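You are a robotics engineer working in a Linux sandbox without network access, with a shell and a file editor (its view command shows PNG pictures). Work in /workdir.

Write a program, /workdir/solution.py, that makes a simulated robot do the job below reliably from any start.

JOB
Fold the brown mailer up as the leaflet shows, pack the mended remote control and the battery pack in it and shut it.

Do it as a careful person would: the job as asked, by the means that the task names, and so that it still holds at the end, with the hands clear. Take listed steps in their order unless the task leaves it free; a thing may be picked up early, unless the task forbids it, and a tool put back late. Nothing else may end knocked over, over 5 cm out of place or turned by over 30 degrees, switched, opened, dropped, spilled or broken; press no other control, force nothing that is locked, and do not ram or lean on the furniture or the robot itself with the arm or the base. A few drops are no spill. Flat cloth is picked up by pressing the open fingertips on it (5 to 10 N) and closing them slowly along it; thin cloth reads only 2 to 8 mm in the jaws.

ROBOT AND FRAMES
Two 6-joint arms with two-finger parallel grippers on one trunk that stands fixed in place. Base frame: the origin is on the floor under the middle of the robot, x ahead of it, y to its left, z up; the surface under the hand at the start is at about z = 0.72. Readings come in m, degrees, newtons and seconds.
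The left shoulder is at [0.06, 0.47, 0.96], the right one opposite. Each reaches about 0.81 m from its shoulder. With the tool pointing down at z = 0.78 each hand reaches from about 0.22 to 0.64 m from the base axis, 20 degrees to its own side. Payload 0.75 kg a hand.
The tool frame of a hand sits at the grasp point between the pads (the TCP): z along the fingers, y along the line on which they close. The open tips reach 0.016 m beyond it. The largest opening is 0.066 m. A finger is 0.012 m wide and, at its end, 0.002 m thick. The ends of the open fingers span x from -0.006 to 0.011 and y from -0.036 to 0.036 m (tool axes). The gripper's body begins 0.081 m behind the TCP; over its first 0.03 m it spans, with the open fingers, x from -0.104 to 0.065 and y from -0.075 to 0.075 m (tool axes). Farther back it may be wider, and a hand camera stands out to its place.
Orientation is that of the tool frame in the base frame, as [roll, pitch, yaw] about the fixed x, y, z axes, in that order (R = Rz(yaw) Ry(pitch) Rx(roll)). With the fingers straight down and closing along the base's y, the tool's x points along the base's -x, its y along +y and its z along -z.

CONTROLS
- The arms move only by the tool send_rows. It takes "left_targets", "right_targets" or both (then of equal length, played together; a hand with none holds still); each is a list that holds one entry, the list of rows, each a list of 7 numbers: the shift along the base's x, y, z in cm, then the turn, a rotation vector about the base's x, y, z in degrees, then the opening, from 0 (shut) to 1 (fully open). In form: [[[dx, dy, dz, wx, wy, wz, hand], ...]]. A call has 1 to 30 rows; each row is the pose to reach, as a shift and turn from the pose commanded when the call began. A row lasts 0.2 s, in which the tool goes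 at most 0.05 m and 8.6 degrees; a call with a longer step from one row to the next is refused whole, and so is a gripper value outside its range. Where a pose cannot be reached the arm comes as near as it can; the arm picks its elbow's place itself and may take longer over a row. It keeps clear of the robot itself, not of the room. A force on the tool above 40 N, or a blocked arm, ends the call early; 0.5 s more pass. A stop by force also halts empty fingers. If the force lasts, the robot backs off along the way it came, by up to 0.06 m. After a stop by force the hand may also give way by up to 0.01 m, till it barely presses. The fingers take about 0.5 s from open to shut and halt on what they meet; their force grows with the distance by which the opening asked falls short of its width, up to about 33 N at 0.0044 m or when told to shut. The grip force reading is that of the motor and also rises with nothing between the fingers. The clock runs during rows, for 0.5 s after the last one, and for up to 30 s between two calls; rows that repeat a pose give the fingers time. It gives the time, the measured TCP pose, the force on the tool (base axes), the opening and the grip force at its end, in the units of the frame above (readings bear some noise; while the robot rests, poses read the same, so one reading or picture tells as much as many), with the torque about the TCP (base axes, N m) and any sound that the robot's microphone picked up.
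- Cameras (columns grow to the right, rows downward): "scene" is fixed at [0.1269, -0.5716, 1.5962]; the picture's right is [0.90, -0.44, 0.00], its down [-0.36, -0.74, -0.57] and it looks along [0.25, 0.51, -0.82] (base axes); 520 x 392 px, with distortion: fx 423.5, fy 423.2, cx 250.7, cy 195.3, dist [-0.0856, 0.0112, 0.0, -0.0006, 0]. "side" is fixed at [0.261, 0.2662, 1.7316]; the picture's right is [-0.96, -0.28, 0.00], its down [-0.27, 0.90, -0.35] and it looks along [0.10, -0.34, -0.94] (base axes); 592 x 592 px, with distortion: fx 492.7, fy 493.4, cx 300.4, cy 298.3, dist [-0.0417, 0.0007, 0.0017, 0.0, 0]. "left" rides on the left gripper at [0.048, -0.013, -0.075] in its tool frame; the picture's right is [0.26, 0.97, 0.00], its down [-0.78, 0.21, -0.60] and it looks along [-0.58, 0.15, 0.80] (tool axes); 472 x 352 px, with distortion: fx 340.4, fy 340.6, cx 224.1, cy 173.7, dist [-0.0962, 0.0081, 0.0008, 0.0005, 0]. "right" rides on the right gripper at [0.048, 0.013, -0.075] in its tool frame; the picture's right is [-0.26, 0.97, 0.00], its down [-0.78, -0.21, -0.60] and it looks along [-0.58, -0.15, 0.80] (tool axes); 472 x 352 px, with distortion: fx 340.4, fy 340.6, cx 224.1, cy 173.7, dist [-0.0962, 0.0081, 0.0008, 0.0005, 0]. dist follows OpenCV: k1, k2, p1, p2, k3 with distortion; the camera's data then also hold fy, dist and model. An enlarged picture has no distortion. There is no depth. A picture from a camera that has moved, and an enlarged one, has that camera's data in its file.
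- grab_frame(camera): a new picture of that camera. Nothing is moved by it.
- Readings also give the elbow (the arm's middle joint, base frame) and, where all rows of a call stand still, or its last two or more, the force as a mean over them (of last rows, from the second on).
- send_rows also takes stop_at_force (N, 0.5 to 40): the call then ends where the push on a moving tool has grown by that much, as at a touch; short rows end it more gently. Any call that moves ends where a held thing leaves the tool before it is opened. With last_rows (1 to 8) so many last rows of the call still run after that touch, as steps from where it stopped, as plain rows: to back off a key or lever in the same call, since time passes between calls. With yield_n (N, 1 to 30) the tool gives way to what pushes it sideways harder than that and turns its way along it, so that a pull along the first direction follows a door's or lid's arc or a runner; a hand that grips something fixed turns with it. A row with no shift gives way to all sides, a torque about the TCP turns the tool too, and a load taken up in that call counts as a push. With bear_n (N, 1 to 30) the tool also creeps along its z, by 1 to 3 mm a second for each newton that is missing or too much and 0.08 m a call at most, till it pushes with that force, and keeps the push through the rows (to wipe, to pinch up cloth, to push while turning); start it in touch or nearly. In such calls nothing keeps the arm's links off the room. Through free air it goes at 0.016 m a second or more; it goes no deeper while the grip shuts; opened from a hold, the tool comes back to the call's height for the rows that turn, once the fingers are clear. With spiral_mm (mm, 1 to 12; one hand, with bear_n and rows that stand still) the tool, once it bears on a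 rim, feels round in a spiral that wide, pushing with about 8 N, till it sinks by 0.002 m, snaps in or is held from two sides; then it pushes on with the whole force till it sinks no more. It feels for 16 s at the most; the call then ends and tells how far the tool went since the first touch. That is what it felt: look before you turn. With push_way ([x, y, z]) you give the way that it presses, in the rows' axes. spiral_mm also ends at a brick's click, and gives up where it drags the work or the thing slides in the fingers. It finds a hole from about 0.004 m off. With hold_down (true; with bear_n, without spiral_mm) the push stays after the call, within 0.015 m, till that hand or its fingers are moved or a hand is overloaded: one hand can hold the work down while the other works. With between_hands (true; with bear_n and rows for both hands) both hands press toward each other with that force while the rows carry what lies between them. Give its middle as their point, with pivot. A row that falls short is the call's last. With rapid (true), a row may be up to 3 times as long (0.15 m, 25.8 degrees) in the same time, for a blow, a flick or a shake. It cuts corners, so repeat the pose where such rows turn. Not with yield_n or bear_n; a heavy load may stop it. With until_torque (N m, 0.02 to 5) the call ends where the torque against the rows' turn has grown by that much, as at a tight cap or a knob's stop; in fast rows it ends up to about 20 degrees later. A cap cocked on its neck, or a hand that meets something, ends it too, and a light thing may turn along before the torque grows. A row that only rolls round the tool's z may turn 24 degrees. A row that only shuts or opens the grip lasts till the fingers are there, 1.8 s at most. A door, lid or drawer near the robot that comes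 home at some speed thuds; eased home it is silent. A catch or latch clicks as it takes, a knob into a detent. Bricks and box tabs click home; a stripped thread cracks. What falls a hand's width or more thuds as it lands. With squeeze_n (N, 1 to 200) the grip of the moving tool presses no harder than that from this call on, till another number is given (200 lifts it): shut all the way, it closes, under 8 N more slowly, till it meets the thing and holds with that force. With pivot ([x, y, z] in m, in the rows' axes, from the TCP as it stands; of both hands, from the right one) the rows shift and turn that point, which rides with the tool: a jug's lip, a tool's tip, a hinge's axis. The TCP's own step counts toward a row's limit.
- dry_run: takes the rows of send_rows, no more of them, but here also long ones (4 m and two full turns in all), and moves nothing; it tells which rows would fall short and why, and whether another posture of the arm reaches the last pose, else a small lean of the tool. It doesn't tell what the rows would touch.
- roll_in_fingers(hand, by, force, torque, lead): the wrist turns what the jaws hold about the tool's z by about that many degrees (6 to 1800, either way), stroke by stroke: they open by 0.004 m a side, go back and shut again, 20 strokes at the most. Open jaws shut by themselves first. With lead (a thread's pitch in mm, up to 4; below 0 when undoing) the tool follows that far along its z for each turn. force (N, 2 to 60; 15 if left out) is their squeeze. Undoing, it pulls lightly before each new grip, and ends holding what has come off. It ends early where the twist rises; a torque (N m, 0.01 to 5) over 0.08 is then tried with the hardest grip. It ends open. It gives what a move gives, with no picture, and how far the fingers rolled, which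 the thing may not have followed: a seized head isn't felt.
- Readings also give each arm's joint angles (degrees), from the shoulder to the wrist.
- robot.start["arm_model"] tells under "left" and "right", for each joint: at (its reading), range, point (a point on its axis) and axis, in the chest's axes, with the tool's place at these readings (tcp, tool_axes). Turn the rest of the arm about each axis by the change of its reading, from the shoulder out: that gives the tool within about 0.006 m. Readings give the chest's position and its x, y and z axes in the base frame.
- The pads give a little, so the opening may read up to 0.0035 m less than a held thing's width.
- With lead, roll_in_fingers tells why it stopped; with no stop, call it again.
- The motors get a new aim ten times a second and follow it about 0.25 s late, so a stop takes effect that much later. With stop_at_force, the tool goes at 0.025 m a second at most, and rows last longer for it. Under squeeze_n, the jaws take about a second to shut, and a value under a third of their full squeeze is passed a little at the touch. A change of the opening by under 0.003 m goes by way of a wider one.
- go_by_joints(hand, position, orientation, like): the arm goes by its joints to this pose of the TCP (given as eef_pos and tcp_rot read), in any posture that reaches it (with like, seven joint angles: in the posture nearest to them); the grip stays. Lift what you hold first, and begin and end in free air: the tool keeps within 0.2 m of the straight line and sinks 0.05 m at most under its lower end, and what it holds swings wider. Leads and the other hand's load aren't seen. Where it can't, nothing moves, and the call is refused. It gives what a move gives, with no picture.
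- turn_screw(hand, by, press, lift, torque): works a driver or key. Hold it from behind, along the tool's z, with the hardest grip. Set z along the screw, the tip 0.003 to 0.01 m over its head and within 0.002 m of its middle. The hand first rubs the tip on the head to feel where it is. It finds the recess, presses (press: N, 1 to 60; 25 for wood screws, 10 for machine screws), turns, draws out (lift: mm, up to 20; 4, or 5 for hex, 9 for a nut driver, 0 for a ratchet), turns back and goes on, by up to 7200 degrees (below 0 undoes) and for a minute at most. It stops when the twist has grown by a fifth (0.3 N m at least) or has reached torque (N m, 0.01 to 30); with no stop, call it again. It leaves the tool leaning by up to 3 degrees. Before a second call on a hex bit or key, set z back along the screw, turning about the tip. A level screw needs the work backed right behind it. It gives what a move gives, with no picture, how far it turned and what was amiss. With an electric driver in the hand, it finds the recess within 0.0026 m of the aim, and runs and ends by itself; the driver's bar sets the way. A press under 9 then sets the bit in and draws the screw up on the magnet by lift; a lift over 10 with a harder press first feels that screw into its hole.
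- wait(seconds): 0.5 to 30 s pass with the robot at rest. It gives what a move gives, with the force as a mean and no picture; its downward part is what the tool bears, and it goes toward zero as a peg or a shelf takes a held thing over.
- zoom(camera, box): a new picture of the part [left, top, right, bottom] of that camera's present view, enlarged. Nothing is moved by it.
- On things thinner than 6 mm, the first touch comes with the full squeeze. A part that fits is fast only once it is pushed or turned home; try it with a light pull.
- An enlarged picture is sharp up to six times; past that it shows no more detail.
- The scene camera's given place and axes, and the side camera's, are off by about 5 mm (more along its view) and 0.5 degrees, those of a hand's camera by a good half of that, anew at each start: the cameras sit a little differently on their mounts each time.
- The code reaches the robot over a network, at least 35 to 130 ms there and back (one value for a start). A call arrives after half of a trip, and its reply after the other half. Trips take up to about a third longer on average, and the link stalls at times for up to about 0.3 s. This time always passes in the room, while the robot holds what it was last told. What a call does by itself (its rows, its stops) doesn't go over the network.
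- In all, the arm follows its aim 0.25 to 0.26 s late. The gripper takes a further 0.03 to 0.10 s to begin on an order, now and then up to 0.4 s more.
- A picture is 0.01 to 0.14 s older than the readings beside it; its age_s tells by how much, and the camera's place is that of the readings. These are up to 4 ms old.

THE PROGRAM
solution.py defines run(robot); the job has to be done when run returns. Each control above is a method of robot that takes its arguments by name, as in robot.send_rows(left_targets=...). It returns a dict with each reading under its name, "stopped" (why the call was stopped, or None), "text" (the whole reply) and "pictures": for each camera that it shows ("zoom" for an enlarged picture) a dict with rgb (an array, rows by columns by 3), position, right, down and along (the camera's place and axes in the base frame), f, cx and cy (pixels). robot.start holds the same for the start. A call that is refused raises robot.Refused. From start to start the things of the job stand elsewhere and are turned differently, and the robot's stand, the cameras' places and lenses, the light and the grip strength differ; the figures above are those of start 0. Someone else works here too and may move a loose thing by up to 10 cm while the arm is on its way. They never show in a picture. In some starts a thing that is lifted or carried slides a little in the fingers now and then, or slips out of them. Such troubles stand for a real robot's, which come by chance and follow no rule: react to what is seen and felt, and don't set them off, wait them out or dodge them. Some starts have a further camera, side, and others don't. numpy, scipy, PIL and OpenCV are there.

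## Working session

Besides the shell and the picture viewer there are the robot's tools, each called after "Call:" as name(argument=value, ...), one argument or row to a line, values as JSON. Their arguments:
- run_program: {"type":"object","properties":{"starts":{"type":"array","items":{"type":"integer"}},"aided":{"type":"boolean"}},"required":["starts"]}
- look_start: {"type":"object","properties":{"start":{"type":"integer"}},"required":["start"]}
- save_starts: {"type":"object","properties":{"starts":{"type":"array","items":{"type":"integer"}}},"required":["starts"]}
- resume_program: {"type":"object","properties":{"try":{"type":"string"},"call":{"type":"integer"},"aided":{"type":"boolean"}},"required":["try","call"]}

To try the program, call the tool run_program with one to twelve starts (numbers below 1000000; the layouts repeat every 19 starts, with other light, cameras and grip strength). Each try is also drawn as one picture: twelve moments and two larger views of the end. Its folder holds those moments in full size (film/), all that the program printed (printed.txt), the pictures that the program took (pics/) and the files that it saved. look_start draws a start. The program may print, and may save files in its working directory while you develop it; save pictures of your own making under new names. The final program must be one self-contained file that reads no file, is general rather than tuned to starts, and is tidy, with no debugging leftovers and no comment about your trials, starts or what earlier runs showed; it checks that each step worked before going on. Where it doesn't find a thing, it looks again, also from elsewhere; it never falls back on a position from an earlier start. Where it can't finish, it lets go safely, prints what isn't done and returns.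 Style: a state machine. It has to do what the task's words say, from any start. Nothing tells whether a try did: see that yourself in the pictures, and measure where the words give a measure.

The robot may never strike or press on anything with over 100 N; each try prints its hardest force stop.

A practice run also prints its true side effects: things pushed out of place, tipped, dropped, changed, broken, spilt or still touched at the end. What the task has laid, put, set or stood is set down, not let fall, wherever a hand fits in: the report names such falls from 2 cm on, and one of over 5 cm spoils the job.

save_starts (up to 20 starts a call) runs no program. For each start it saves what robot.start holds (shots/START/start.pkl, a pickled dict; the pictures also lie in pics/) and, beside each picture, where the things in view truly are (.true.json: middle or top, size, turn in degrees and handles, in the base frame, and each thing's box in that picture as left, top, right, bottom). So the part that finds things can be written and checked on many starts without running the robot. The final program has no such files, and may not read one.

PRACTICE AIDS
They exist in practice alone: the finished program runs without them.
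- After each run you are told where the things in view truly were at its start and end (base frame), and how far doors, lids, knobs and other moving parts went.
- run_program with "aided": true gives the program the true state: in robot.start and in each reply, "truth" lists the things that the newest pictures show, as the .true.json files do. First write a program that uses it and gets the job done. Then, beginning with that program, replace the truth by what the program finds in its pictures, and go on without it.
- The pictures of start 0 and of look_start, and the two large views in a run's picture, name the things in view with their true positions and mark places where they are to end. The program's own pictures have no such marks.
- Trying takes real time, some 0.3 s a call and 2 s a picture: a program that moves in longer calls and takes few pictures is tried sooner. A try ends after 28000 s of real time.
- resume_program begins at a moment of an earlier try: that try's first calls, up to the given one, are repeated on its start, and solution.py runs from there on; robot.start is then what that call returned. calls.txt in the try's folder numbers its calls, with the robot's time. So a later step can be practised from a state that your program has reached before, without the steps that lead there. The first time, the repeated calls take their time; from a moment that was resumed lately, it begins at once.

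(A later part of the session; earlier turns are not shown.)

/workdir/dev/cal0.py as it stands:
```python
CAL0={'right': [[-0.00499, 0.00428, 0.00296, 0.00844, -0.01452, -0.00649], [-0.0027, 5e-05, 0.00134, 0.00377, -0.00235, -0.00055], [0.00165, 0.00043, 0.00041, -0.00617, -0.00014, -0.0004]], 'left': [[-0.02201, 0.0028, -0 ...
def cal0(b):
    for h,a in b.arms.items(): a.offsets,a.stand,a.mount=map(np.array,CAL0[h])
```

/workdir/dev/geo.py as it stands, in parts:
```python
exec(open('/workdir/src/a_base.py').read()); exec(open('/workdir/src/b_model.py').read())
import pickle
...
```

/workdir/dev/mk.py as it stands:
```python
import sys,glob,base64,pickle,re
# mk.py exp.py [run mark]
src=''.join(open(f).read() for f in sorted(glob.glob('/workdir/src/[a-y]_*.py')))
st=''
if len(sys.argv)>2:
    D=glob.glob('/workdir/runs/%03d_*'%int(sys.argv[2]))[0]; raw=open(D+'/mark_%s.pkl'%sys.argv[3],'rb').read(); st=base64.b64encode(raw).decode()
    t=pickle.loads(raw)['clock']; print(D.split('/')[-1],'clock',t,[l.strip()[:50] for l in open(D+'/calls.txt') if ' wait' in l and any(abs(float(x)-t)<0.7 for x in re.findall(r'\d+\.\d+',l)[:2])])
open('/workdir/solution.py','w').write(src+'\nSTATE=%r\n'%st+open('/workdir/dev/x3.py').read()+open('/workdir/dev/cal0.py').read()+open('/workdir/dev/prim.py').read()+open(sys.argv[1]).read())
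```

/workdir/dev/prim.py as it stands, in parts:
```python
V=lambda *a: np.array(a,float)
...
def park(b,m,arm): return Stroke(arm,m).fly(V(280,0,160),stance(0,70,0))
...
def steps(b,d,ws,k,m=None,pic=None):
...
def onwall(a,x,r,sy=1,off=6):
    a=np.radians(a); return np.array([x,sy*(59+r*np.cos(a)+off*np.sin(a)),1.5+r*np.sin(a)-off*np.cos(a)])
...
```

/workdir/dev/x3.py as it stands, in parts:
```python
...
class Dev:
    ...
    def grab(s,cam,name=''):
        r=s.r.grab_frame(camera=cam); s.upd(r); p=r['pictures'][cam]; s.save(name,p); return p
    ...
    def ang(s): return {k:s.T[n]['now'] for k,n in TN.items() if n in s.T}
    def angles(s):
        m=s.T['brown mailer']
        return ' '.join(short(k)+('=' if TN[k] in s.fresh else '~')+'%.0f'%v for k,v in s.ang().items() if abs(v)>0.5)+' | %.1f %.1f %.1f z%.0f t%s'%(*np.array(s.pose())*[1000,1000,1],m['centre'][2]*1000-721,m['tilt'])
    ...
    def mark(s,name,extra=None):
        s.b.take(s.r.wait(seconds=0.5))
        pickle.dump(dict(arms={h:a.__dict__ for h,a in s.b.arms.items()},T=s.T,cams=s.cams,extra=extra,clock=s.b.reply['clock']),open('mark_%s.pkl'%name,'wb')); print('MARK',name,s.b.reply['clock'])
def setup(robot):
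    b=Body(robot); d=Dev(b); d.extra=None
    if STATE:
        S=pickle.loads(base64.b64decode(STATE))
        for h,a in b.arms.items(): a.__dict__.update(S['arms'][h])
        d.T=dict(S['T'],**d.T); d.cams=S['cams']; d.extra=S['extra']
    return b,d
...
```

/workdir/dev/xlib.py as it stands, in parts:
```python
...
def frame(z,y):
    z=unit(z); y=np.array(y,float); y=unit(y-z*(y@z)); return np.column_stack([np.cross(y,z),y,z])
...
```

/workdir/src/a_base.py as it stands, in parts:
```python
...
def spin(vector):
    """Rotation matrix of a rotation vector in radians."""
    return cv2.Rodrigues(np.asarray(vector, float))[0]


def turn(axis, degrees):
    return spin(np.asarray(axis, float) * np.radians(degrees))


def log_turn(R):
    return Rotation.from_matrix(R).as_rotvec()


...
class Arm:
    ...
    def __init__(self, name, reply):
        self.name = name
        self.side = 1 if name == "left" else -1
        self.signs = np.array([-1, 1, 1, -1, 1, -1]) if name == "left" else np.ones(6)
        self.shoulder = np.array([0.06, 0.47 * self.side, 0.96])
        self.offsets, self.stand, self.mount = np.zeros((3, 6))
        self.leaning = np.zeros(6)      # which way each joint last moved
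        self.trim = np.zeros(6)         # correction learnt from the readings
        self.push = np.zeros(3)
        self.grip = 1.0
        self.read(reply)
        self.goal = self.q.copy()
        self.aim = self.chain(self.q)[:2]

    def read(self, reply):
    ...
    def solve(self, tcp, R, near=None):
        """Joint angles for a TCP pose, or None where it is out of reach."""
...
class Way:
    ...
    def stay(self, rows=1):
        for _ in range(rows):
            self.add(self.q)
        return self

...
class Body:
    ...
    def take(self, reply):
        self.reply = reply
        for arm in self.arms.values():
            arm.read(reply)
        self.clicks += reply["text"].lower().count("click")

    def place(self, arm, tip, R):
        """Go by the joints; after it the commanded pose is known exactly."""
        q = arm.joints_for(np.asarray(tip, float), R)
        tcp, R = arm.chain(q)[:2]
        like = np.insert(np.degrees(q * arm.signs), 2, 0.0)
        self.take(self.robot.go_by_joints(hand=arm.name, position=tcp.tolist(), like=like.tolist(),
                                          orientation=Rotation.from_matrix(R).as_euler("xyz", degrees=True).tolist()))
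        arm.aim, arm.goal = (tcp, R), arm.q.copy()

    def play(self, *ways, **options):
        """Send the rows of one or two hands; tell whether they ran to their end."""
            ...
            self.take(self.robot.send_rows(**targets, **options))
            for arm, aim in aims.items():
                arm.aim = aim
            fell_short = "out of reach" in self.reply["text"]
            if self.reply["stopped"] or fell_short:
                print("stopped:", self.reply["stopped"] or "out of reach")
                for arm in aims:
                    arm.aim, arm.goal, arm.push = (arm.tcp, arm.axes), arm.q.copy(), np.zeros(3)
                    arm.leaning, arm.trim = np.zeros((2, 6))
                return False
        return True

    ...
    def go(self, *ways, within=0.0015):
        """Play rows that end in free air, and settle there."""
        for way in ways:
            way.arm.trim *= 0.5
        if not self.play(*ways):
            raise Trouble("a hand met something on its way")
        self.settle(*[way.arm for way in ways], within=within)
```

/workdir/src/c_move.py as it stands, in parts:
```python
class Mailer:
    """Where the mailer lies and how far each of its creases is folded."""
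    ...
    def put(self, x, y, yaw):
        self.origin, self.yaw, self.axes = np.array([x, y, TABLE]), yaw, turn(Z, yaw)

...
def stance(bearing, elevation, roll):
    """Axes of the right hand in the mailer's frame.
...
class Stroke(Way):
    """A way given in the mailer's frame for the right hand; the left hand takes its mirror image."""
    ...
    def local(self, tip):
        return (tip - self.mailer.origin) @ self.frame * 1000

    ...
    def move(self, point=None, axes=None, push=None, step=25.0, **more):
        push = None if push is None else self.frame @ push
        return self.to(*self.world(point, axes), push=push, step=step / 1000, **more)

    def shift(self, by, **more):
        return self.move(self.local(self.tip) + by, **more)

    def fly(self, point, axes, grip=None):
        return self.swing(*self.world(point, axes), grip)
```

```bash
cd /workdir; cat runs/026_start0/calls.txt | tail -15 | head -8; cat > dev/e17.py <<'E'
def trial(b,d,m,P,el,tilt,press=16,sq=8,yaw=-4,span=63,top=13):
    m.put(*d.pose())
    T=turn(Z,yaw); E=V(107,117.2,0); n=T@-Y; ax=T@stance(0,el,0)
    about=np.cross(-n,Z); low=5*abs(ax[2,0]); A=E+n*(span+1)+(3+low)*Z
    def pose(a,half): T=turn(about,a); return A-T@n*(half+1),T@ax
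    p,Q=pose(tilt,33); out=[]
    def rec(t):
        w=Stroke(P,m); te=np.degrees(w.frame.T@log_turn(P.pose()[1]@w.R.T))*-P.side
        out.append('%s op%.1f z%.1f te%.1f b%.0f'%(t,P.opening*1000,w.local(P.pose()[0])[2],te[0],d.ang()['back']))
    b.go(Stroke(P,m).fly(p+20*Z,Q,1).move(p+7*Z),within=0.0007)
    b.play(Stroke(P,m).move(p,step=4).move(push=-press*Z)); rec('P')
    t0=b.reply['clock']; b.play(Stroke(P,m).move(*pose(tilt,32),grip=50/66),squeeze_n=sq); rec('S%.1f'%(b.reply['clock']-t0))
    u=Stroke(P,m)
    for a in np.arange(tilt+1,2,1): u.move(*pose(a,31.5))
    b.play(u); rec('2')
    b.play(Stroke(P,m).move(*pose(6,31.5)).move(*pose(10,31.5)).move(*pose(top,31.5))); rec(top)
    print(el,tilt,press,sq,yaw,' | '.join(out))
    b.play(Stroke(P,m).move(grip=1),squeeze_n=200)
    b.play(Stroke(P,m).move(push=0*Z).shift(8*Z).shift(15*Z))
def run(robot):
    b,d=setup(robot); cal0(b); L,R=b.left,b.right; m=Mailer(*d.pose())
    b.play(Stroke(R,m).fly(V(107,85,60),stance(0,90,0),1))
    for el in (83,95,107):
        for tilt in (-1.8,-2.8,-3.8): trial(b,d,m,R,el,tilt)
    print(d.angles())
E
python3 dev/mk.py dev/e17.py 22 b
```

```text
33 60.9 s wait
34 63.4 s send_rows
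35 64.3 s send_rows
36 65.1 s send_rows
37 65.9 s send_rows
38 67.1 s send_rows
39 68.5 s send_rows
40 70.8 s send_rows
022_start0 clock 60.5 ['33 60.5 s wait']
```

Call:
resume_program(
  try="022_start0",
  call=33,
  aided=true,
)

```text
start 0: the program ran to its end; ended at 167 s after 88 calls; force stops 1, the hardest at 55 N; side effects: none; picture: runs/027_start0/film.png
truly, at the start (base frame, m): brown mailer middle [0.339, 0.045, 0.721], turned -97.0 degrees; mended remote control middle [0.27, -0.321, 0.728], turned -86.0 degrees; brown mailer inside top [0.343, 0.044, 0.723], turned -97.0 degrees; battery pack middle [0.475, -0.362, 0.728], turned -88.0 degrees; brown mailer back wall middle [0.428, 0.034, 0.721], turned to -0.0 degrees (shut 90.0, open 0.0); brown mailer front wall middle [0.25, 0.055, 0.721], turned to 0.0 degrees (shut 90.0, open 0.0); brown mailer left outer wall middle [0.354, 0.173, 0.721], turned to -0.0 degrees (shut 90.0, open 0.0); brown mailer right outer wall middle [0.324, -0.083, 0.721], turned to -0.0 degrees (shut 90.0, open 0.0); brown mailer left back ear middle [0.441, 0.155, 0.721], turned to 0.0 degrees (shut 90.0, open 0.0); brown mailer right back ear middle [0.412, -0.086, 0.721], turned to 0.0 degrees (shut 90.0, open 0.0); brown mailer left front ear middle [0.265, 0.175, 0.721], turned to -0.0 degrees (shut 90.0, open 0.0); brown mailer left wall top middle [0.358, 0.206, 0.721], turned to 0.0 degrees (shut 90.0, open 0.0); brown mailer right front ear middle [0.237, -0.065, 0.721], turned to -0.0 degrees (shut 90.0, open 0.0); brown mailer lid middle [0.515, 0.024, 0.721], turned to -0.0 degrees (shut 90.0, open 0.0); brown mailer right wall top middle [0.32, -0.117, 0.721], turned to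 0.0 degrees (shut 90.0, open 0.0); brown mailer right inner wall middle [0.316, -0.15, 0.721], turned to 0.0 degrees (shut 90.0, open 0.0)
truly, at the end (base frame, m): brown mailer middle [0.315, 0.034, 0.722], turned -110.0 degrees; mended remote control middle [0.27, -0.321, 0.728], turned -86.0 degrees; brown mailer inside top [0.318, 0.032, 0.723], turned -110.0 degrees; battery pack middle [0.475, -0.362, 0.728], turned -88.0 degrees; brown mailer right back ear middle [0.357, -0.11, 0.722], turned to 0.0 degrees (shut 90.0, open 0.0); brown mailer right outer wall middle [0.271, -0.088, 0.722], turned to 0.1 degrees (shut 90.0, open 0.0); brown mailer right lid wing middle [0.445, -0.13, 0.722], turned to 0.0 degrees (shut 90.0, open 0.0); brown mailer back wall middle [0.399, 0.003, 0.722], turned to 0.0 degrees (shut 90.0, open 0.0); brown mailer right wall top middle [0.259, -0.12, 0.722], turned to 0.1 degrees (shut 90.0, open 0.0); brown mailer right inner wall middle [0.249, -0.15, 0.729], turned to 13.7 degrees (shut 90.0, open 0.0); brown mailer lid middle [0.482, -0.026, 0.722], turned to -0.0 degrees (shut 90.0, open 0.0); brown mailer right front ear middle [0.191, -0.05, 0.722], turned to 0.1 degrees (shut 90.0, open 0.0); brown mailer left inner wall middle [0.381, 0.217, 0.73], turned to 15.6 degrees (shut 90.0, open 0.0); brown mailer front wall middle [0.231, 0.064, 0.722], turned to 0.9 degrees (shut 90.0, open 0.0); brown mailer tuck flap middle [0.561, -0.055, 0.722], turned to 0.2 degrees (shut 90.0, open 0.0); brown mailer left wall top middle [0.37, 0.187, 0.722], turned to 0.3 degrees (shut 90.0, open 0.0)
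truly, parts that move: brown mailer back wall turns from 90 (shut) to 0 (open) degrees: -0 at the start, -1 to 13.5 on the way, 0 at the end; brown mailer front wall turns from 90 (shut) to 0 (open) degrees: 0 at the start, 0 to 2.8 on the way, 0.9 at the end; brown mailer left outer wall turns from 90 (shut) to 0 (open) degrees: -0 at the start, -0 to -0 on the way, -0 at the end; brown mailer right outer wall turns from 90 (shut) to 0 (open) degrees: -0 at the start, -2.1 to 0.2 on the way, 0.1 at the end; brown mailer left back ear turns from 90 (shut) to 0 (open) degrees: 0 at the start, 0 to 0.1 on the way, 0.1 at the end; brown mailer right back ear turns from 90 (shut) to 0 (open) degrees: 0 at the start, -0.5 to 8.6 on the way, 0 at the end; brown mailer left front ear turns from 90 (shut) to 0 (open) degrees: -0 at the start, -0 to 1.2 on the way, 1.2 at the end; brown mailer left wall top turns from 90 (shut) to 0 (open) degrees: 0 at the start, 0 to 0.4 on the way, 0.3 at the end
83 -1.8 16 8 -4 P op65.9 z3.0 te0.1 b0 | S1.3 op61.2 z3.1 te0.1 b0 | 2 op60.8 z4.6 te-0.0 b3 | 13 op57.6 z10.3 te-0.9 b0
   TEXT right hand out of reach, approached as far as the arm can: row 1 (row 1: the arm can't take that pose from this posture; short by 0.0 m and 3.0 degrees)
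stopped: out of reach
83 -2.8 16 8 -4 P op64.2 z4.7 te1.2 b-0 | S1.0 op53.1 z4.1 te2.4 b-0 | 2 op48.9 z5.3 te1.3 b0 | 13 op48.5 z10.3 te1.0 b0
stopped: stopped in row 2 (right hand): the held thing left the tool; the commanded pose is now the measured one
83 -3.8 16 8 -4 P op65.1 z4.5 te1.7 b-0 | S1.0 op54.1 z4.2 te2.7 b-0 | 2 op50.5 z5.4 te1.7 b3 | 13 op49.9 z8.2 te0.0 b0
95 -1.8 16 8 -4 P op65.8 z2.2 te-0.4 b0 | S1.4 op63.1 z2.4 te-0.5 b0 | 2 op63.0 z3.9 te-0.9 b3 | 13 op51.9 z9.4 te-1.2 b0
95 -2.8 16 8 -4 P op66.0 z2.4 te0.4 b0 | S0.9 op62.6 z2.4 te0.5 b0 | 2 op62.4 z4.2 te-0.3 b4 | 13 op62.3 z10.5 te-0.7 b14
   TEXT right hand out of reach, approached as far as the arm can: row 1 (row 1: the arm can't take that pose from this posture; short by 0.0 m and 3.0 degrees)
stopped: out of reach
95 -3.8 16 8 -4 P op64.3 z4.7 te0.8 b-0 | S0.8 op52.5 z4.2 te1.6 b-0 | 2 op50.2 z4.1 te0.7 b0 | 13 op49.1 z9.3 te0.5 b0
107 -1.8 16 8 -4 P op65.1 z4.9 te0.2 b-0 | S1.4 op51.8 z4.3 te1.1 b-0 | 2 op49.2 z4.6 te-0.0 b0 | 13 op48.8 z9.6 te-0.6 b0
   TEXT right hand out of reach, approached as far as the arm can: row 1 (row 1: the arm can't take that pose from this posture; short by 0.0 m and 3.0 degrees)
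stopped: out of reach
stopped: stopped in row 3 (right hand): the force on the tool passed its limit at 55 N (the readings are from after the stop); the commanded pose is now the measured one
107 -2.8 16 8 -4 P op65.1 z3.3 te0.0 b-0 | S1.3 op53.7 z12.7 te0.2 b-0 | 2 op53.7 z14.2 te0.3 b1 | 13 op53.5 z23.2 te0.1 b10
107 -3.8 16 8 -4 P op65.3 z4.2 te0.1 b-0 | S1.3 op53.0 z3.6 te0.8 b0 | 2 op50.8 z5.2 te-0.3 b3 | 13 op48.9 z10.0 te-0.8 b0
front=1 Ri=14 Lfe~1 Li=16 | 314.7 33.6 -109.8 z1 t0
```

```bash
cd /workdir; sed -n 33,70p runs/027_start0/calls.txt | tr '\n' ';'; echo; ls runs/027_start0 runs/027_start0/pics | head -30
```

```text
33 60.9 s wait;34 62.5 s send_rows;35 63.7 s send_rows;36 64.6 s send_rows;37 65.4 s send_rows;38 66.6 s send_rows;39 67.9 s send_rows;40 69.2 s send_rows;41 70.4 s send_rows;42 72.4 s send_rows;43 73.6 s send_rows;44 75.1 s send_rows;45 75.9 s send_rows;46 76.7 s send_rows;47 77.5 s send_rows;48 78.8 s send_rows;49 79.8 s send_rows;50 81.2 s send_rows;51 82.4 s send_rows;52 83.4 s send_rows;53 84.7 s send_rows;54 86.1 s send_rows;55 86.9 s send_rows;56 87.7 s send_rows;57 88.6 s send_rows;58 89.8 s send_rows;59 90.8 s send_rows;60 92.4 s send_rows;61 93.4 s send_rows;62 94.7 s send_rows;63 96.0 s send_rows;64 97.4 s send_rows;65 98.2 s send_rows;66 99.4 s send_rows;67 100.8 s send_rows;68 102.0 s send_rows;69 103.7 s send_rows;70 105.2 s send_rows;
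runs/027_start0:
calls.txt
film
film.png
printed.txt
solution.pyls: cannot access 'runs/027_start0/pics': No such file or directory
```

```bash
cd /workdir; cat > dev/e18.py <<'E'
exec_src=None
def run(robot):
    b,d=setup(robot); cal0(b); L,R=b.left,b.right; m=Mailer(*d.pose())
    P=V(60,0,3); ax=stance(0,83,0)
    def show(t):
        tcp,Q=R.aim; print(t,'aim-meas',(tcp-R.tcp)*1000,np.degrees(log_turn(Q@R.axes.T)),'q',np.degrees(R.solve(tcp,Q)-R.q),R.force)
    b.go(Stroke(R,m).fly(P+40*Z,ax,0).move(P+6*Z)); show('above')
    b.play(Stroke(R,m).move(P,step=4).move(push=-16*Z)); show('press')
    def raw(rows):
        r=robot.send_rows(right_targets=[rows]); b.take(r); R.aim=(R.aim[0]+np.array(rows[-1][:3])/100,spin(np.radians(rows[-1][3:6]))@R.aim[1]); return r
    for k in range(4):
        r=raw([[0.3,0,0,0,0,0,0]]); show('x%d'%k)
        if 'reach' in r['text']: print(r['text'],{k:v for k,v in r.items() if k not in('text','truth','pictures')}); break
    r=raw([[-0.3*(k+1),0,0,0,0,0,0]]); show('back')
    for k in range(4):
        r=raw([[0,0,0,0,0,0,0.12*(k+1)]]); show('g%d'%k)
        if 'reach' in r['text']: print(r['text']); break
    r=raw([[0,0,2,0,0,0,0.12*(k+1)],[0,0,4,0,0,0,0.12*(k+1)]]); show('up')
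    r=raw([[0,0,1,0,0,0,0.12*(k+1)]]); show('up')
E
python3 dev/mk.py dev/e18.py 22 b
```

```text
022_start0 clock 60.5 ['33 60.5 s wait']
```

Call:
resume_program(
  try="022_start0",
  call=33,
  aided=true,
)

```text
start 0: the program ran to its end; ended at 75 s after 13 calls; force stops 0; side effects: none; picture: runs/028_start0/film.png
truly, at the start (base frame, m): brown mailer middle [0.339, 0.045, 0.721], turned -97.0 degrees; mended remote control middle [0.27, -0.321, 0.728], turned -86.0 degrees; brown mailer inside top [0.343, 0.044, 0.723], turned -97.0 degrees; battery pack middle [0.475, -0.362, 0.728], turned -88.0 degrees; brown mailer back wall middle [0.428, 0.034, 0.721], turned to -0.0 degrees (shut 90.0, open 0.0); brown mailer front wall middle [0.25, 0.055, 0.721], turned to 0.0 degrees (shut 90.0, open 0.0); brown mailer left outer wall middle [0.354, 0.173, 0.721], turned to -0.0 degrees (shut 90.0, open 0.0); brown mailer right outer wall middle [0.324, -0.083, 0.721], turned to -0.0 degrees (shut 90.0, open 0.0); brown mailer left back ear middle [0.441, 0.155, 0.721], turned to 0.0 degrees (shut 90.0, open 0.0); brown mailer right back ear middle [0.412, -0.086, 0.721], turned to 0.0 degrees (shut 90.0, open 0.0); brown mailer left front ear middle [0.265, 0.175, 0.721], turned to -0.0 degrees (shut 90.0, open 0.0); brown mailer left wall top middle [0.358, 0.206, 0.721], turned to 0.0 degrees (shut 90.0, open 0.0); brown mailer right front ear middle [0.237, -0.065, 0.721], turned to -0.0 degrees (shut 90.0, open 0.0); brown mailer lid middle [0.515, 0.024, 0.721], turned to -0.0 degrees (shut 90.0, open 0.0); brown mailer right wall top middle [0.32, -0.117, 0.721], turned to 0.0 degrees (shut 90.0, open 0.0); brown mailer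 right inner wall middle [0.316, -0.15, 0.721], turned to 0.0 degrees (shut 90.0, open 0.0)
truly, at the end (base frame, m): brown mailer middle [0.319, -0.002, 0.722], turned -91.0 degrees; mended remote control middle [0.27, -0.321, 0.728], turned -86.0 degrees; brown mailer inside top [0.323, -0.002, 0.723], turned -91.0 degrees; battery pack middle [0.475, -0.362, 0.728], turned -88.0 degrees; brown mailer right outer wall middle [0.317, -0.13, 0.722], turned to 0.1 degrees (shut 90.0, open 0.0); brown mailer right wall top middle [0.316, -0.164, 0.722], turned to 0.1 degrees (shut 90.0, open 0.0); brown mailer right front ear middle [0.229, -0.121, 0.722], turned to 0.0 degrees (shut 90.0, open 0.0); brown mailer right back ear middle [0.405, -0.124, 0.722], turned to 0.0 degrees (shut 90.0, open 0.0); brown mailer front wall middle [0.23, 0.0, 0.722], turned to 0.1 degrees (shut 90.0, open 0.0); brown mailer back wall middle [0.409, -0.003, 0.722], turned to -0.0 degrees (shut 90.0, open 0.0); brown mailer right inner wall middle [0.316, -0.197, 0.729], turned to 14.0 degrees (shut 90.0, open 0.0); brown mailer left inner wall middle [0.323, 0.193, 0.73], turned to 15.6 degrees (shut 90.0, open 0.0); brown mailer right lid wing middle [0.496, -0.114, 0.722], turned to 0.0 degrees (shut 90.0, open 0.0); brown mailer lid middle [0.497, -0.005, 0.722], turned to -0.0 degrees (shut 90.0, open 0.0); brown mailer left outer wall middle [0.322, 0.127, 0.722], turned to 0.0 degrees (shut 90.0, open 0.0); brown mailer left front ear middle [0.233, 0.121, 0.722], turned to 0.0 degrees (shut 90.0, open 0.0)
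truly, parts that move: brown mailer back wall turns from 90 (shut) to 0 (open) degrees: -0 at the start, -0 to -0 on the way, -0 at the end; brown mailer front wall turns from 90 (shut) to 0 (open) degrees: 0 at the start, 0 to 0.1 on the way, 0.1 at the end; brown mailer left outer wall turns from 90 (shut) to 0 (open) degrees: -0 at the start, -0 to 0.1 on the way, 0 at the end; brown mailer right outer wall turns from 90 (shut) to 0 (open) degrees: -0 at the start, -0 to 0.1 on the way, 0.1 at the end; brown mailer left back ear turns from 90 (shut) to 0 (open) degrees: 0 at the start, 0 to 0.1 on the way, 0.1 at the end; brown mailer right back ear turns from 90 (shut) to 0 (open) degrees: 0 at the start, 0 to 0 on the way, 0 at the end; brown mailer left front ear turns from 90 (shut) to 0 (open) degrees: -0 at the start, -0 to -0 on the way, 0 at the end; brown mailer left wall top turns from 90 (shut) to 0 (open) degrees: 0 at the start, 0 to 0.4 on the way, 0.4 at the end
above aim-meas [ 4.4  8.  18.6] [ 1.9 -1.1  0.3] q [ 0.  -2.  -0.4  0.2  0.2 -0.4] [ 2.6  4.2 -2.4]
press aim-meas [ -5.4  -7.8 -13.2] [-1.6  1.   0.3] q [ 0.   1.3  0.7  0.  -0.  -0.3] [-0.2 -0.9 19.6]
x0 aim-meas [ -2.4  -7.9 -13.2] [-1.4  0.9  0.3] q [-0.3  1.4  0.4  0.1 -0.1 -0.6] [-2.6 -2.3 19.4]
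x1 aim-meas [  0.6  -8.  -13.1] [-1.2  0.8  0.1] q [-0.6  1.5  0.2  0.1 -0.2 -0.8] [-4.3 -4.6 20.7]
x2 aim-meas [  3.5  -8.  -13.1] [-1.   0.6 -0.2] q [-0.9  1.6 -0.   0.  -0.4 -0.7] [-4.7 -4.2 21.5]
x3 aim-meas [  6.4  -8.2 -13.1] [-0.7  0.4 -0.5] q [-1.2  1.6 -0.1  0.1 -0.7 -0.8] [-7.  -6.3 23.8]
back aim-meas [ -5.3  -7.9 -13.2] [-1.5  1.  -0.3] q [-0.   1.2  0.8  0.  -0.2  0.3] [-0.3  1.8 20.2]
   TEXT right hand out of reach, approached as far as the arm can: row 1 (row 1: the arm can't take that pose from this posture; short by 0.0 m and 3.0 degrees)
g0 aim-meas [ -5.1  -8.2 -13.6] [-1.7  0.9 -0.1] q [ 0.   1.3  0.7 -0.2 -0.1  0.3] [ 0.9 -0.6  0.3]
clock: 73.2
left_eef_pos: [0.3308, 0.2867, 0.9012]
left_tcp_rot: [179.2, 23.5, 87.4]
left_wrist_force: [1.5, -1.4, 0.0]
left_mean force: [1.81, -0.84, -0.72]
left_ft_torque: [0.03, 0.04, 0.02]
left_opening: 0.0662
left_gripper_force: 0.1
left_joint angles: [20.9, -2.0, 0.0, 128.3, 29.7, 49.1, -90.4]
left_elbow: [0.1031, 0.4548, 1.262]
right_eef_pos: [0.3221, -0.0581, 0.74]
right_tcp_rot: [179.9, 6.1, -89.9]
right_wrist_force: [0.9, -0.6, 0.3]
right_mean force: [-0.18, 0.0, 0.64]
right_ft_torque: [-0.05, 0.01, -0.01]
right_opening: 0.0079
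right_gripper_force: 0.1
right_joint angles: [56.1, 42.9, 0.0, 89.1, 5.0, 43.1, -37.5]
right_elbow: [0.1993, -0.2649, 1.1395]
right hand out of reach, approached as far as the arm can: row 1 (row 1: the arm can't take that pose from this posture; short by 0.0 m and 3.0 degrees)
right joints allow a turn about the tool's z of: [210.0, -130.0]
chest position: [0.0, 0.0002, 0.96]
chest axes: [[1.0, 0.0, 0.0], [0.0, 1.0, 0.0], [0.0, 0.0, 1.0]]
up aim-meas [ 4.3  5.7 17.4] [-1.4  0.6 -0.1] q [ 0.1 -0.5 -3.5 -0.8  5.5  1.1] [ 2.5  3.3 -1.6]
up aim-meas [ 4.9  6.4 18.2] [-1.2  0.5 -0.4] q [ 0.  -0.5 -3.7 -0.8  5.4  1.2] [ 1.   3.2 -2.8]
```

```bash
cd /workdir
python3 - <<'E'
s=open('src/a_base.py').read()
s=s.replace("""        self.grip = 1.0
        self.read""","""        self.grip = 1.0
        self.lost = True                # the commanded pose is known only roughly
        self.read""")
s=s.replace("arm.aim, arm.goal = (tcp, R), arm.q.copy()","arm.aim, arm.goal, arm.push, arm.lost = (tcp, R), arm.q.copy(), np.zeros(3), False")
s=s.replace("""                    arm.leaning, arm.trim = np.zeros((2, 6))
""","""                    arm.leaning, arm.trim = np.zeros((2, 6))
                    arm.lost = True
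""")
open('src/a_base.py','w').write(s)
s=open('dev/x3.py').read()
s=s.replace("a.__dict__.update(S['arms'][h])","a.lost=False; a.__dict__.update(S['arms'][h])")
open('dev/x3.py','w').write(s)
s=open('dev/e17.py').read()
s=s.replace("""    b.play(Stroke(P,m).move(grip=1),squeeze_n=200)
    b.play(Stroke(P,m).move(push=0*Z).shift(8*Z).shift(15*Z))
""","""    b.play(Stroke(P,m).shift(0.5*Z,grip=1,push=0*Z).shift(1*Z).shift(8*Z).shift(25*Z),squeeze_n=200)
    if P.lost: b.place(P,*P.pose())
""")
s=s.replace("for el in (83,95,107):\n        for tilt in (-1.8,-2.8,-3.8)","for el in (85,95,107):\n        for tilt in (-2.0,-2.8,-3.6)")
open('dev/e17.py','w').write(s)
E
python3 dev/mk.py dev/e17.py 22 b
```

```text
022_start0 clock 60.5 ['33 60.5 s wait']
```

Call:
resume_program(
  try="022_start0",
  call=33,
  aided=true,
)

```text
start 0: the program ran to its end; ended at 153 s after 74 calls; force stops 0; side effects: none; picture: runs/029_start0/film.png
truly, at the start (base frame, m): brown mailer middle [0.339, 0.045, 0.721], turned -97.0 degrees; mended remote control middle [0.27, -0.321, 0.728], turned -86.0 degrees; brown mailer inside top [0.343, 0.044, 0.723], turned -97.0 degrees; battery pack middle [0.475, -0.362, 0.728], turned -88.0 degrees; brown mailer back wall middle [0.428, 0.034, 0.721], turned to -0.0 degrees (shut 90.0, open 0.0); brown mailer front wall middle [0.25, 0.055, 0.721], turned to 0.0 degrees (shut 90.0, open 0.0); brown mailer left outer wall middle [0.354, 0.173, 0.721], turned to -0.0 degrees (shut 90.0, open 0.0); brown mailer right outer wall middle [0.324, -0.083, 0.721], turned to -0.0 degrees (shut 90.0, open 0.0); brown mailer left back ear middle [0.441, 0.155, 0.721], turned to 0.0 degrees (shut 90.0, open 0.0);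 brown mailer right back ear middle [0.412, -0.086, 0.721], turned to 0.0 degrees (shut 90.0, open 0.0); brown mailer left front ear middle [0.265, 0.175, 0.721], turned to -0.0 degrees (shut 90.0, open 0.0); brown mailer left wall top middle [0.358, 0.206, 0.721], turned to 0.0 degrees (shut 90.0, open 0.0); brown mailer right front ear middle [0.237, -0.065, 0.721], turned to -0.0 degrees (shut 90.0, open 0.0); brown mailer lid middle [0.515, 0.024, 0.721], turned to -0.0 degrees (shut 90.0, open 0.0); brown mailer right wall top middle [0.32, -0.117, 0.721], turned to 0.0 degrees (shut 90.0, open 0.0); brown mailer right inner wall middle [0.316, -0.15, 0.721], turned to 0.0 degrees (shut 90.0, open 0.0)
truly, at the end (base frame, m): brown mailer middle [0.309, 0.015, 0.721], turned -112.0 degrees; mended remote control middle [0.27, -0.321, 0.728], turned -86.0 degrees; brown mailer inside top [0.313, 0.013, 0.723], turned -112.0 degrees; battery pack middle [0.475, -0.362, 0.728], turned -88.0 degrees; brown mailer right back ear middle [0.346, -0.131, 0.722], turned to 0.0 degrees (shut 90.0, open 0.0); brown mailer right lid wing middle [0.434, -0.154, 0.722], turned to 0.1 degrees (shut 90.0, open 0.0); brown mailer right outer wall middle [0.261, -0.105, 0.722], turned to 0.1 degrees (shut 90.0, open 0.0); brown mailer back wall middle [0.392, -0.019, 0.722], turned to 0.0 degrees (shut 90.0, open 0.0); brown mailer right wall top middle [0.248, -0.136, 0.722], turned to -0.2 degrees (shut 90.0, open 0.0); brown mailer right inner wall middle [0.236, -0.166, 0.729], turned to 13.8 degrees (shut 90.0, open 0.0); brown mailer lid middle [0.474, -0.052, 0.722], turned to -0.1 degrees (shut 90.0, open 0.0); brown mailer right front ear middle [0.182, -0.065, 0.722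], turned to 0.4 degrees (shut 90.0, open 0.0); brown mailer left inner wall middle [0.383, 0.195, 0.73], turned to 15.5 degrees (shut 90.0, open 0.0); brown mailer tuck flap middle [0.552, -0.084, 0.722], turned to 0.4 degrees (shut 90.0, open 0.0); brown mailer front wall middle [0.227, 0.048, 0.722], turned to 0.2 degrees (shut 90.0, open 0.0); brown mailer left wall top middle [0.371, 0.166, 0.722], turned to 0.2 degrees (shut 90.0, open 0.0)
truly, parts that move: brown mailer back wall turns from 90 (shut) to 0 (open) degrees: -0 at the start, -1.4 to 13.8 on the way, 0 at the end; brown mailer front wall turns from 90 (shut) to 0 (open) degrees: 0 at the start, 0 to 0.3 on the way, 0.2 at the end; brown mailer left outer wall turns from 90 (shut) to 0 (open) degrees: -0 at the start, -0 to -0 on the way, -0 at the end; brown mailer right outer wall turns from 90 (shut) to 0 (open) degrees: -0 at the start, -2.8 to 5.5 on the way, 0.1 at the end; brown mailer left back ear turns from 90 (shut) to 0 (open) degrees: 0 at the start, 0 to 0.6 on the way, 0.6 at the end; brown mailer right back ear turns from 90 (shut) to 0 (open) degrees: 0 at the start, -0.9 to 9.2 on the way, 0 at the end; brown mailer left front ear turns from 90 (shut) to 0 (open) degrees: -0 at the start, -0 to -0 on the way, 0 at the end; brown mailer left wall top turns from 90 (shut) to 0 (open) degrees: 0 at the start, 0 to 0.4 on the way, 0.2 at the end
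85 -2.0 16 8 -4 P op65.6 z2.4 te-0.2 b0 | S0.9 op62.7 z2.5 te-0.4 b0 | 2 op62.4 z4.1 te-0.4 b3 | 13 op61.8 z10.6 te-0.8 b14
85 -2.8 16 8 -4 P op65.3 z2.3 te0.2 b0 | S1.3 op61.1 z2.3 te0.4 b0 | 2 op60.6 z4.1 te-0.4 b4 | 13 op60.4 z10.6 te-0.9 b14
85 -3.6 16 8 -4 P op65.7 z2.9 te0.4 b0 | S1.4 op57.1 z2.6 te1.0 b0 | 2 op56.9 z4.6 te-0.2 b4 | 13 op56.4 z10.2 te-0.8 b13
95 -2.0 16 8 -4 P op66.2 z2.4 te-0.2 b0 | S1.4 op61.5 z2.2 te-0.3 b0 | 2 op61.4 z4.0 te-0.1 b4 | 13 op54.8 z9.7 te-0.8 b0
95 -2.8 16 8 -4 P op65.3 z2.3 te0.1 b0 | S1.3 op59.9 z2.2 te0.3 b0 | 2 op59.6 z4.1 te-0.3 b4 | 13 op59.4 z10.2 te-0.6 b13
95 -3.6 16 8 -4 P op65.9 z3.0 te0.2 b-0 | S1.3 op54.6 z2.2 te0.9 b-0 | 2 op54.0 z2.0 te-0.1 b2 | 13 op53.7 z7.6 te-1.0 b12
107 -2.0 16 8 -4 P op65.8 z5.3 te0.1 b-1 | S1.4 op65.3 z5.2 te0.3 b-1 | 2 op65.2 z3.8 te0.1 b-1 | 13 op52.2 z7.7 te-1.2 b0
107 -2.8 16 8 -4 P op65.7 z5.8 te0.2 b-0 | S1.5 op51.5 z5.0 te1.0 b-0 | 2 op49.4 z5.2 te-0.1 b0 | 13 op49.0 z9.9 te-0.8 b0
107 -3.6 16 8 -4 P op65.6 z3.9 te0.0 b-0 | S1.3 op52.7 z3.4 te0.7 b0 | 2 op49.6 z4.9 te-0.0 b0 | 13 op49.2 z9.9 te-0.6 b0
Ri=14 Lbe~1 Li=16 | 309.6 14.7 -112.1 z0 t0
```

```bash
cd /workdir; cat >> dev/prim.py <<'E'
def pinch3(b,d,m,P,E,n,ax,top=45,press=18,sq=9,tilt=-2.9,span=62.5,log=30):
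    m.put(*d.pose())
    about=np.cross(-n,Z); low=5*abs(ax[2,0]); A=E+n*(span+1)+(3+low)*Z
    def pose(a,half): T=turn(about,a); return A-T@n*(half+1),T@ax
    p,Q=pose(tilt,33); out=[]
    def rec(t):
        w=Stroke(P,m); te=np.degrees(w.frame.T@log_turn(P.pose()[1]@w.R.T))*-P.side
        print('   %s op%.1f z%.1f te%.1f'%(t,P.opening*1000,w.local(P.pose()[0])[2],te@about),d.angles())
    b.go(Stroke(P,m).fly(p+40*Z,Q,1).move(p+7*Z),within=0.0007)
    b.play(Stroke(P,m).move(p,step=4).move(push=-press*Z)); rec('P')
    b.play(Stroke(P,m).move(*pose(tilt,31.5),grip=60/66).stay(),squeeze_n=sq); rec('S')
    u=Stroke(P,m)
    for a in np.arange(tilt+0.8,2,1): u.move(*pose(a,31),grip=52/66)
    for a in np.arange(5,top+1,5): u.move(*pose(a,31))
    steps(b,d,[u],log); ok=P.opening>0.054
    T=turn(about,top)
    b.play(Stroke(P,m).move(*pose(top,33),grip=1,push=-4*Z).stay().move(push=0*Z).shift(8*Z-3*n).shift(50*Z-10*n),squeeze_n=200); rec('off')
    if P.lost: b.place(P,*P.pose())
    return ok
E
cat > dev/e19.py <<'E'
def run(robot):
    b,d=setup(robot); cal0(b); L,R=b.left,b.right; m=Mailer(*d.pose())
    T=turn(Z,-4)
    for k in range(2):
        if pinch3(b,d,m,R,V(107,117.2,0),T@-Y,T@stance(0,90,0),top=45,log=7): break
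    b.play(park(b,m,L),park(b,m,R)); d.grab('side'); print(d.angles()); d.mark('c')
E
python3 dev/mk.py dev/e19.py 22 b
```

```text
022_start0 clock 60.5 ['33 60.5 s wait']
```

Call:
resume_program(
  try="022_start0",
  call=33,
  aided=true,
)

```text
start 0: the program ran to its end; ended at 78 s after 11 calls; force stops 0; side effects: none; picture: runs/030_start0/film.png
truly, at the start (base frame, m): brown mailer middle [0.339, 0.045, 0.721], turned -97.0 degrees; mended remote control middle [0.27, -0.321, 0.728], turned -86.0 degrees; brown mailer inside top [0.343, 0.044, 0.723], turned -97.0 degrees; battery pack middle [0.475, -0.362, 0.728], turned -88.0 degrees; brown mailer back wall middle [0.428, 0.034, 0.721], turned to -0.0 degrees (shut 90.0, open 0.0); brown mailer front wall middle [0.25, 0.055, 0.721], turned to 0.0 degrees (shut 90.0, open 0.0); brown mailer left outer wall middle [0.354, 0.173, 0.721], turned to -0.0 degrees (shut 90.0, open 0.0); brown mailer right outer wall middle [0.324, -0.083, 0.721], turned to -0.0 degrees (shut 90.0, open 0.0); brown mailer left back ear middle [0.441, 0.155, 0.721], turned to 0.0 degrees (shut 90.0, open 0.0); brown mailer right back ear middle [0.412, -0.086, 0.721], turned to 0.0 degrees (shut 90.0, open 0.0); brown mailer left front ear middle [0.265, 0.175, 0.721], turned to -0.0 degrees (shut 90.0, open 0.0); brown mailer left wall top middle [0.358, 0.206, 0.721], turned to 0.0 degrees (shut 90.0, open 0.0); brown mailer right front ear middle [0.237, -0.065, 0.721], turned to -0.0 degrees (shut 90.0, open 0.0); brown mailer lid middle [0.515, 0.024, 0.721], turned to -0.0 degrees (shut 90.0, open 0.0); brown mailer right wall top middle [0.32, -0.117, 0.721], turned to 0.0 degrees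 (shut 90.0, open 0.0); brown mailer right inner wall middle [0.316, -0.15, 0.721], turned to 0.0 degrees (shut 90.0, open 0.0)
truly, at the end (base frame, m): brown mailer middle [0.326, 0.004, 0.722], turned -94.0 degrees; mended remote control middle [0.27, -0.321, 0.728], turned -86.0 degrees; brown mailer inside top [0.33, 0.003, 0.723], turned -94.0 degrees; battery pack middle [0.475, -0.362, 0.728], turned -88.0 degrees; brown mailer right inner wall middle [0.312, -0.191, 0.729], turned to 14.0 degrees (shut 90.0, open 0.0); brown mailer left inner wall middle [0.34, 0.198, 0.73], turned to 15.6 degrees (shut 90.0, open 0.0); brown mailer right wall top middle [0.314, -0.159, 0.722], turned to 0.1 degrees (shut 90.0, open 0.0); brown mailer left wall top middle [0.337, 0.166, 0.722], turned to 0.4 degrees (shut 90.0, open 0.0); brown mailer right outer wall middle [0.316, -0.125, 0.722], turned to 0.0 degrees (shut 90.0, open 0.0); brown mailer left outer wall middle [0.335, 0.132, 0.722], turned to 0.0 degrees (shut 90.0, open 0.0); brown mailer right back ear middle [0.404, -0.123, 0.728], turned to 0.2 degrees (shut 90.0, open 0.0); brown mailer left front ear middle [0.246, 0.131, 0.722], turned to 0.0 degrees (shut 90.0, open 0.0); brown mailer left back ear middle [0.422, 0.118, 0.728], turned to 0.1 degrees (shut 90.0, open 0.0); brown mailer right front ear middle [0.229, -0.111, 0.722], turned to 1.0 degrees (shut 90.0, open 0.0); brown mailer right lid wing middle [0.494, -0.118, 0.745], turned to 0.0 degrees (shut 90.0, open 0.0); brown mailer left lid wing middle [0.509, 0.1, 0.745], turned to 0.1 degrees (shut 90.0, open 0.0)
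truly, parts that move: brown mailer back wall turns from 90 (shut) to 0 (open) degrees: -0 at the start, -0 to 43.2 on the way, 11.9 at the end; brown mailer front wall turns from 90 (shut) to 0 (open) degrees: 0 at the start, 0 to 0.1 on the way, 0.1 at the end; brown mailer left outer wall turns from 90 (shut) to 0 (open) degrees: -0 at the start, -0 to -0 on the way, 0 at the end; brown mailer right outer wall turns from 90 (shut) to 0 (open) degrees: -0 at the start, -0 to 1.1 on the way, 0 at the end; brown mailer left back ear turns from 90 (shut) to 0 (open) degrees: 0 at the start, 0 to 0.1 on the way, 0.1 at the end; brown mailer right back ear turns from 90 (shut) to 0 (open) degrees: 0 at the start, 0 to 7.4 on the way, 0.2 at the end; brown mailer left front ear turns from 90 (shut) to 0 (open) degrees: -0 at the start, -0 to -0 on the way, 0 at the end; brown mailer left wall top turns from 90 (shut) to 0 (open) degrees: 0 at the start, 0 to 0.4 on the way, 0.4 at the end
   P op65.5 z2.1 te-0.0 Ri=14 Li=16 | 323.2 4.0 -91.2 z1 t0
   S op59.7 z2.0 te0.3 Ri=14 Li=16 | 324.1 4.1 -91.1 z1 t0
       [58.4] back=11 Rbe=4 Ri=14 Li=16 | 325.3 3.8 -92.9 z1 t0
       [54.2] back=43 Rfe=1 Rbe=7 Ro=1 Ri=14 Li=16 | 326.4 3.4 -94.4 z2 t1
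   off op65.8 z86.3 te0.3 back=12 lid=-1 Rfe=1 Ri=14 Li=16 | 325.9 3.7 -94.2 z1 t0
back~12 lid~-1 Rfe=1 Ri=14 Li=16 | 325.6 3.7 -94.1 z1 t0
MARK c 77.6
```

```bash
cd /workdir
cat >> dev/prim.py <<'E'
def hold(b,d,m,arm,P,ax,press=15,grip=0,other=None):
    P=P+(3+5*abs(ax[2,0]))*Z; b.go(Stroke(arm,m).fly(P+80*Z,ax,grip).move(P+8*Z),*([other] if other else []),within=0.003)
    b.play(Stroke(arm,m).move(P,step=4).move(push=-press*Z))
def unhold(b,m,arm): b.play(Stroke(arm,m).move(push=0*Z).shift(6*Z).shift(V(20,0,80)))
E
cat > dev/e20.py <<'E'
def run(robot):
    b,d=setup(robot); cal0(b); L,R=b.left,b.right; m=Mailer(*d.pose())
    hold(b,d,m,L,V(-30,-20,0),stance(5,50,-90)); d.st(L,m,'held'); m.put(*d.pose())
    W0=V(146,192,11)
    b.go(Stroke(R,m).fly(W0+V(15,0,70),stance(0,35,0),0).move(W0))
    w=Stroke(R,m).move(V(130,192,12)).move(V(122,191,24),stance(0,28,0))
    for t,x,r,be,el in ((19,110,130,0,21),(26,98,130,0,16),(33,86,128,3,13),(42,76,124,8,12),(52,70,116,14,12),(62,66,105,20,14),(72,62,92,27,17),(82,58,80,33,21),(90,55,70,37,25),(97,52,62,40,28)):
        w.move(onwall(t,x,r),stance(be,el,0))
    steps(b,d,[w],6,m); d.grab('side')
    b.play(Stroke(R,m).move(V(70,110,85),stance(25,20,0)).move(V(110,160,85),stance(10,20,0))); d.st(R,m,'back')
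    unhold(b,m,L); print(d.angles()); d.mark('d')
    m.put(*d.pose()); hold(b,d,m,L,V(138,-30,0),stance(5,45,-90),press=20); d.st(L,m,'held')
    w=Stroke(R,m).move(V(60,150,70),stance(20,20,0))
    for p,be,el in ((V(20,120,58),25,20),(V(-10,95,54),30,24),(V(-30,70,52),33,28)): w.move(p,stance(be,el,0))
    for t in (100,112,124,136,148,158,165): w.move(onwall(t,-30,51),stance(33,28+(t-90)*0.25,0))
    steps(b,d,[w],4,m); d.grab('side')
    w=Stroke(R,m)
    for t in (145,125,105,85,65): w.move(onwall(t,-20,51),stance(33,28+(t-90)*0.25,0))
    b.play(w.move(V(150,130,90),stance(10,30,0))); unhold(b,m,L); print(d.angles()); b.play(park(b,m,L),park(b,m,R)); d.grab('side'); print(d.angles()); d.mark('e')
E
python3 dev/mk.py dev/e20.py 30 c
```

```text
030_start0 clock 77.6 ['44 77.6 s wait']
```

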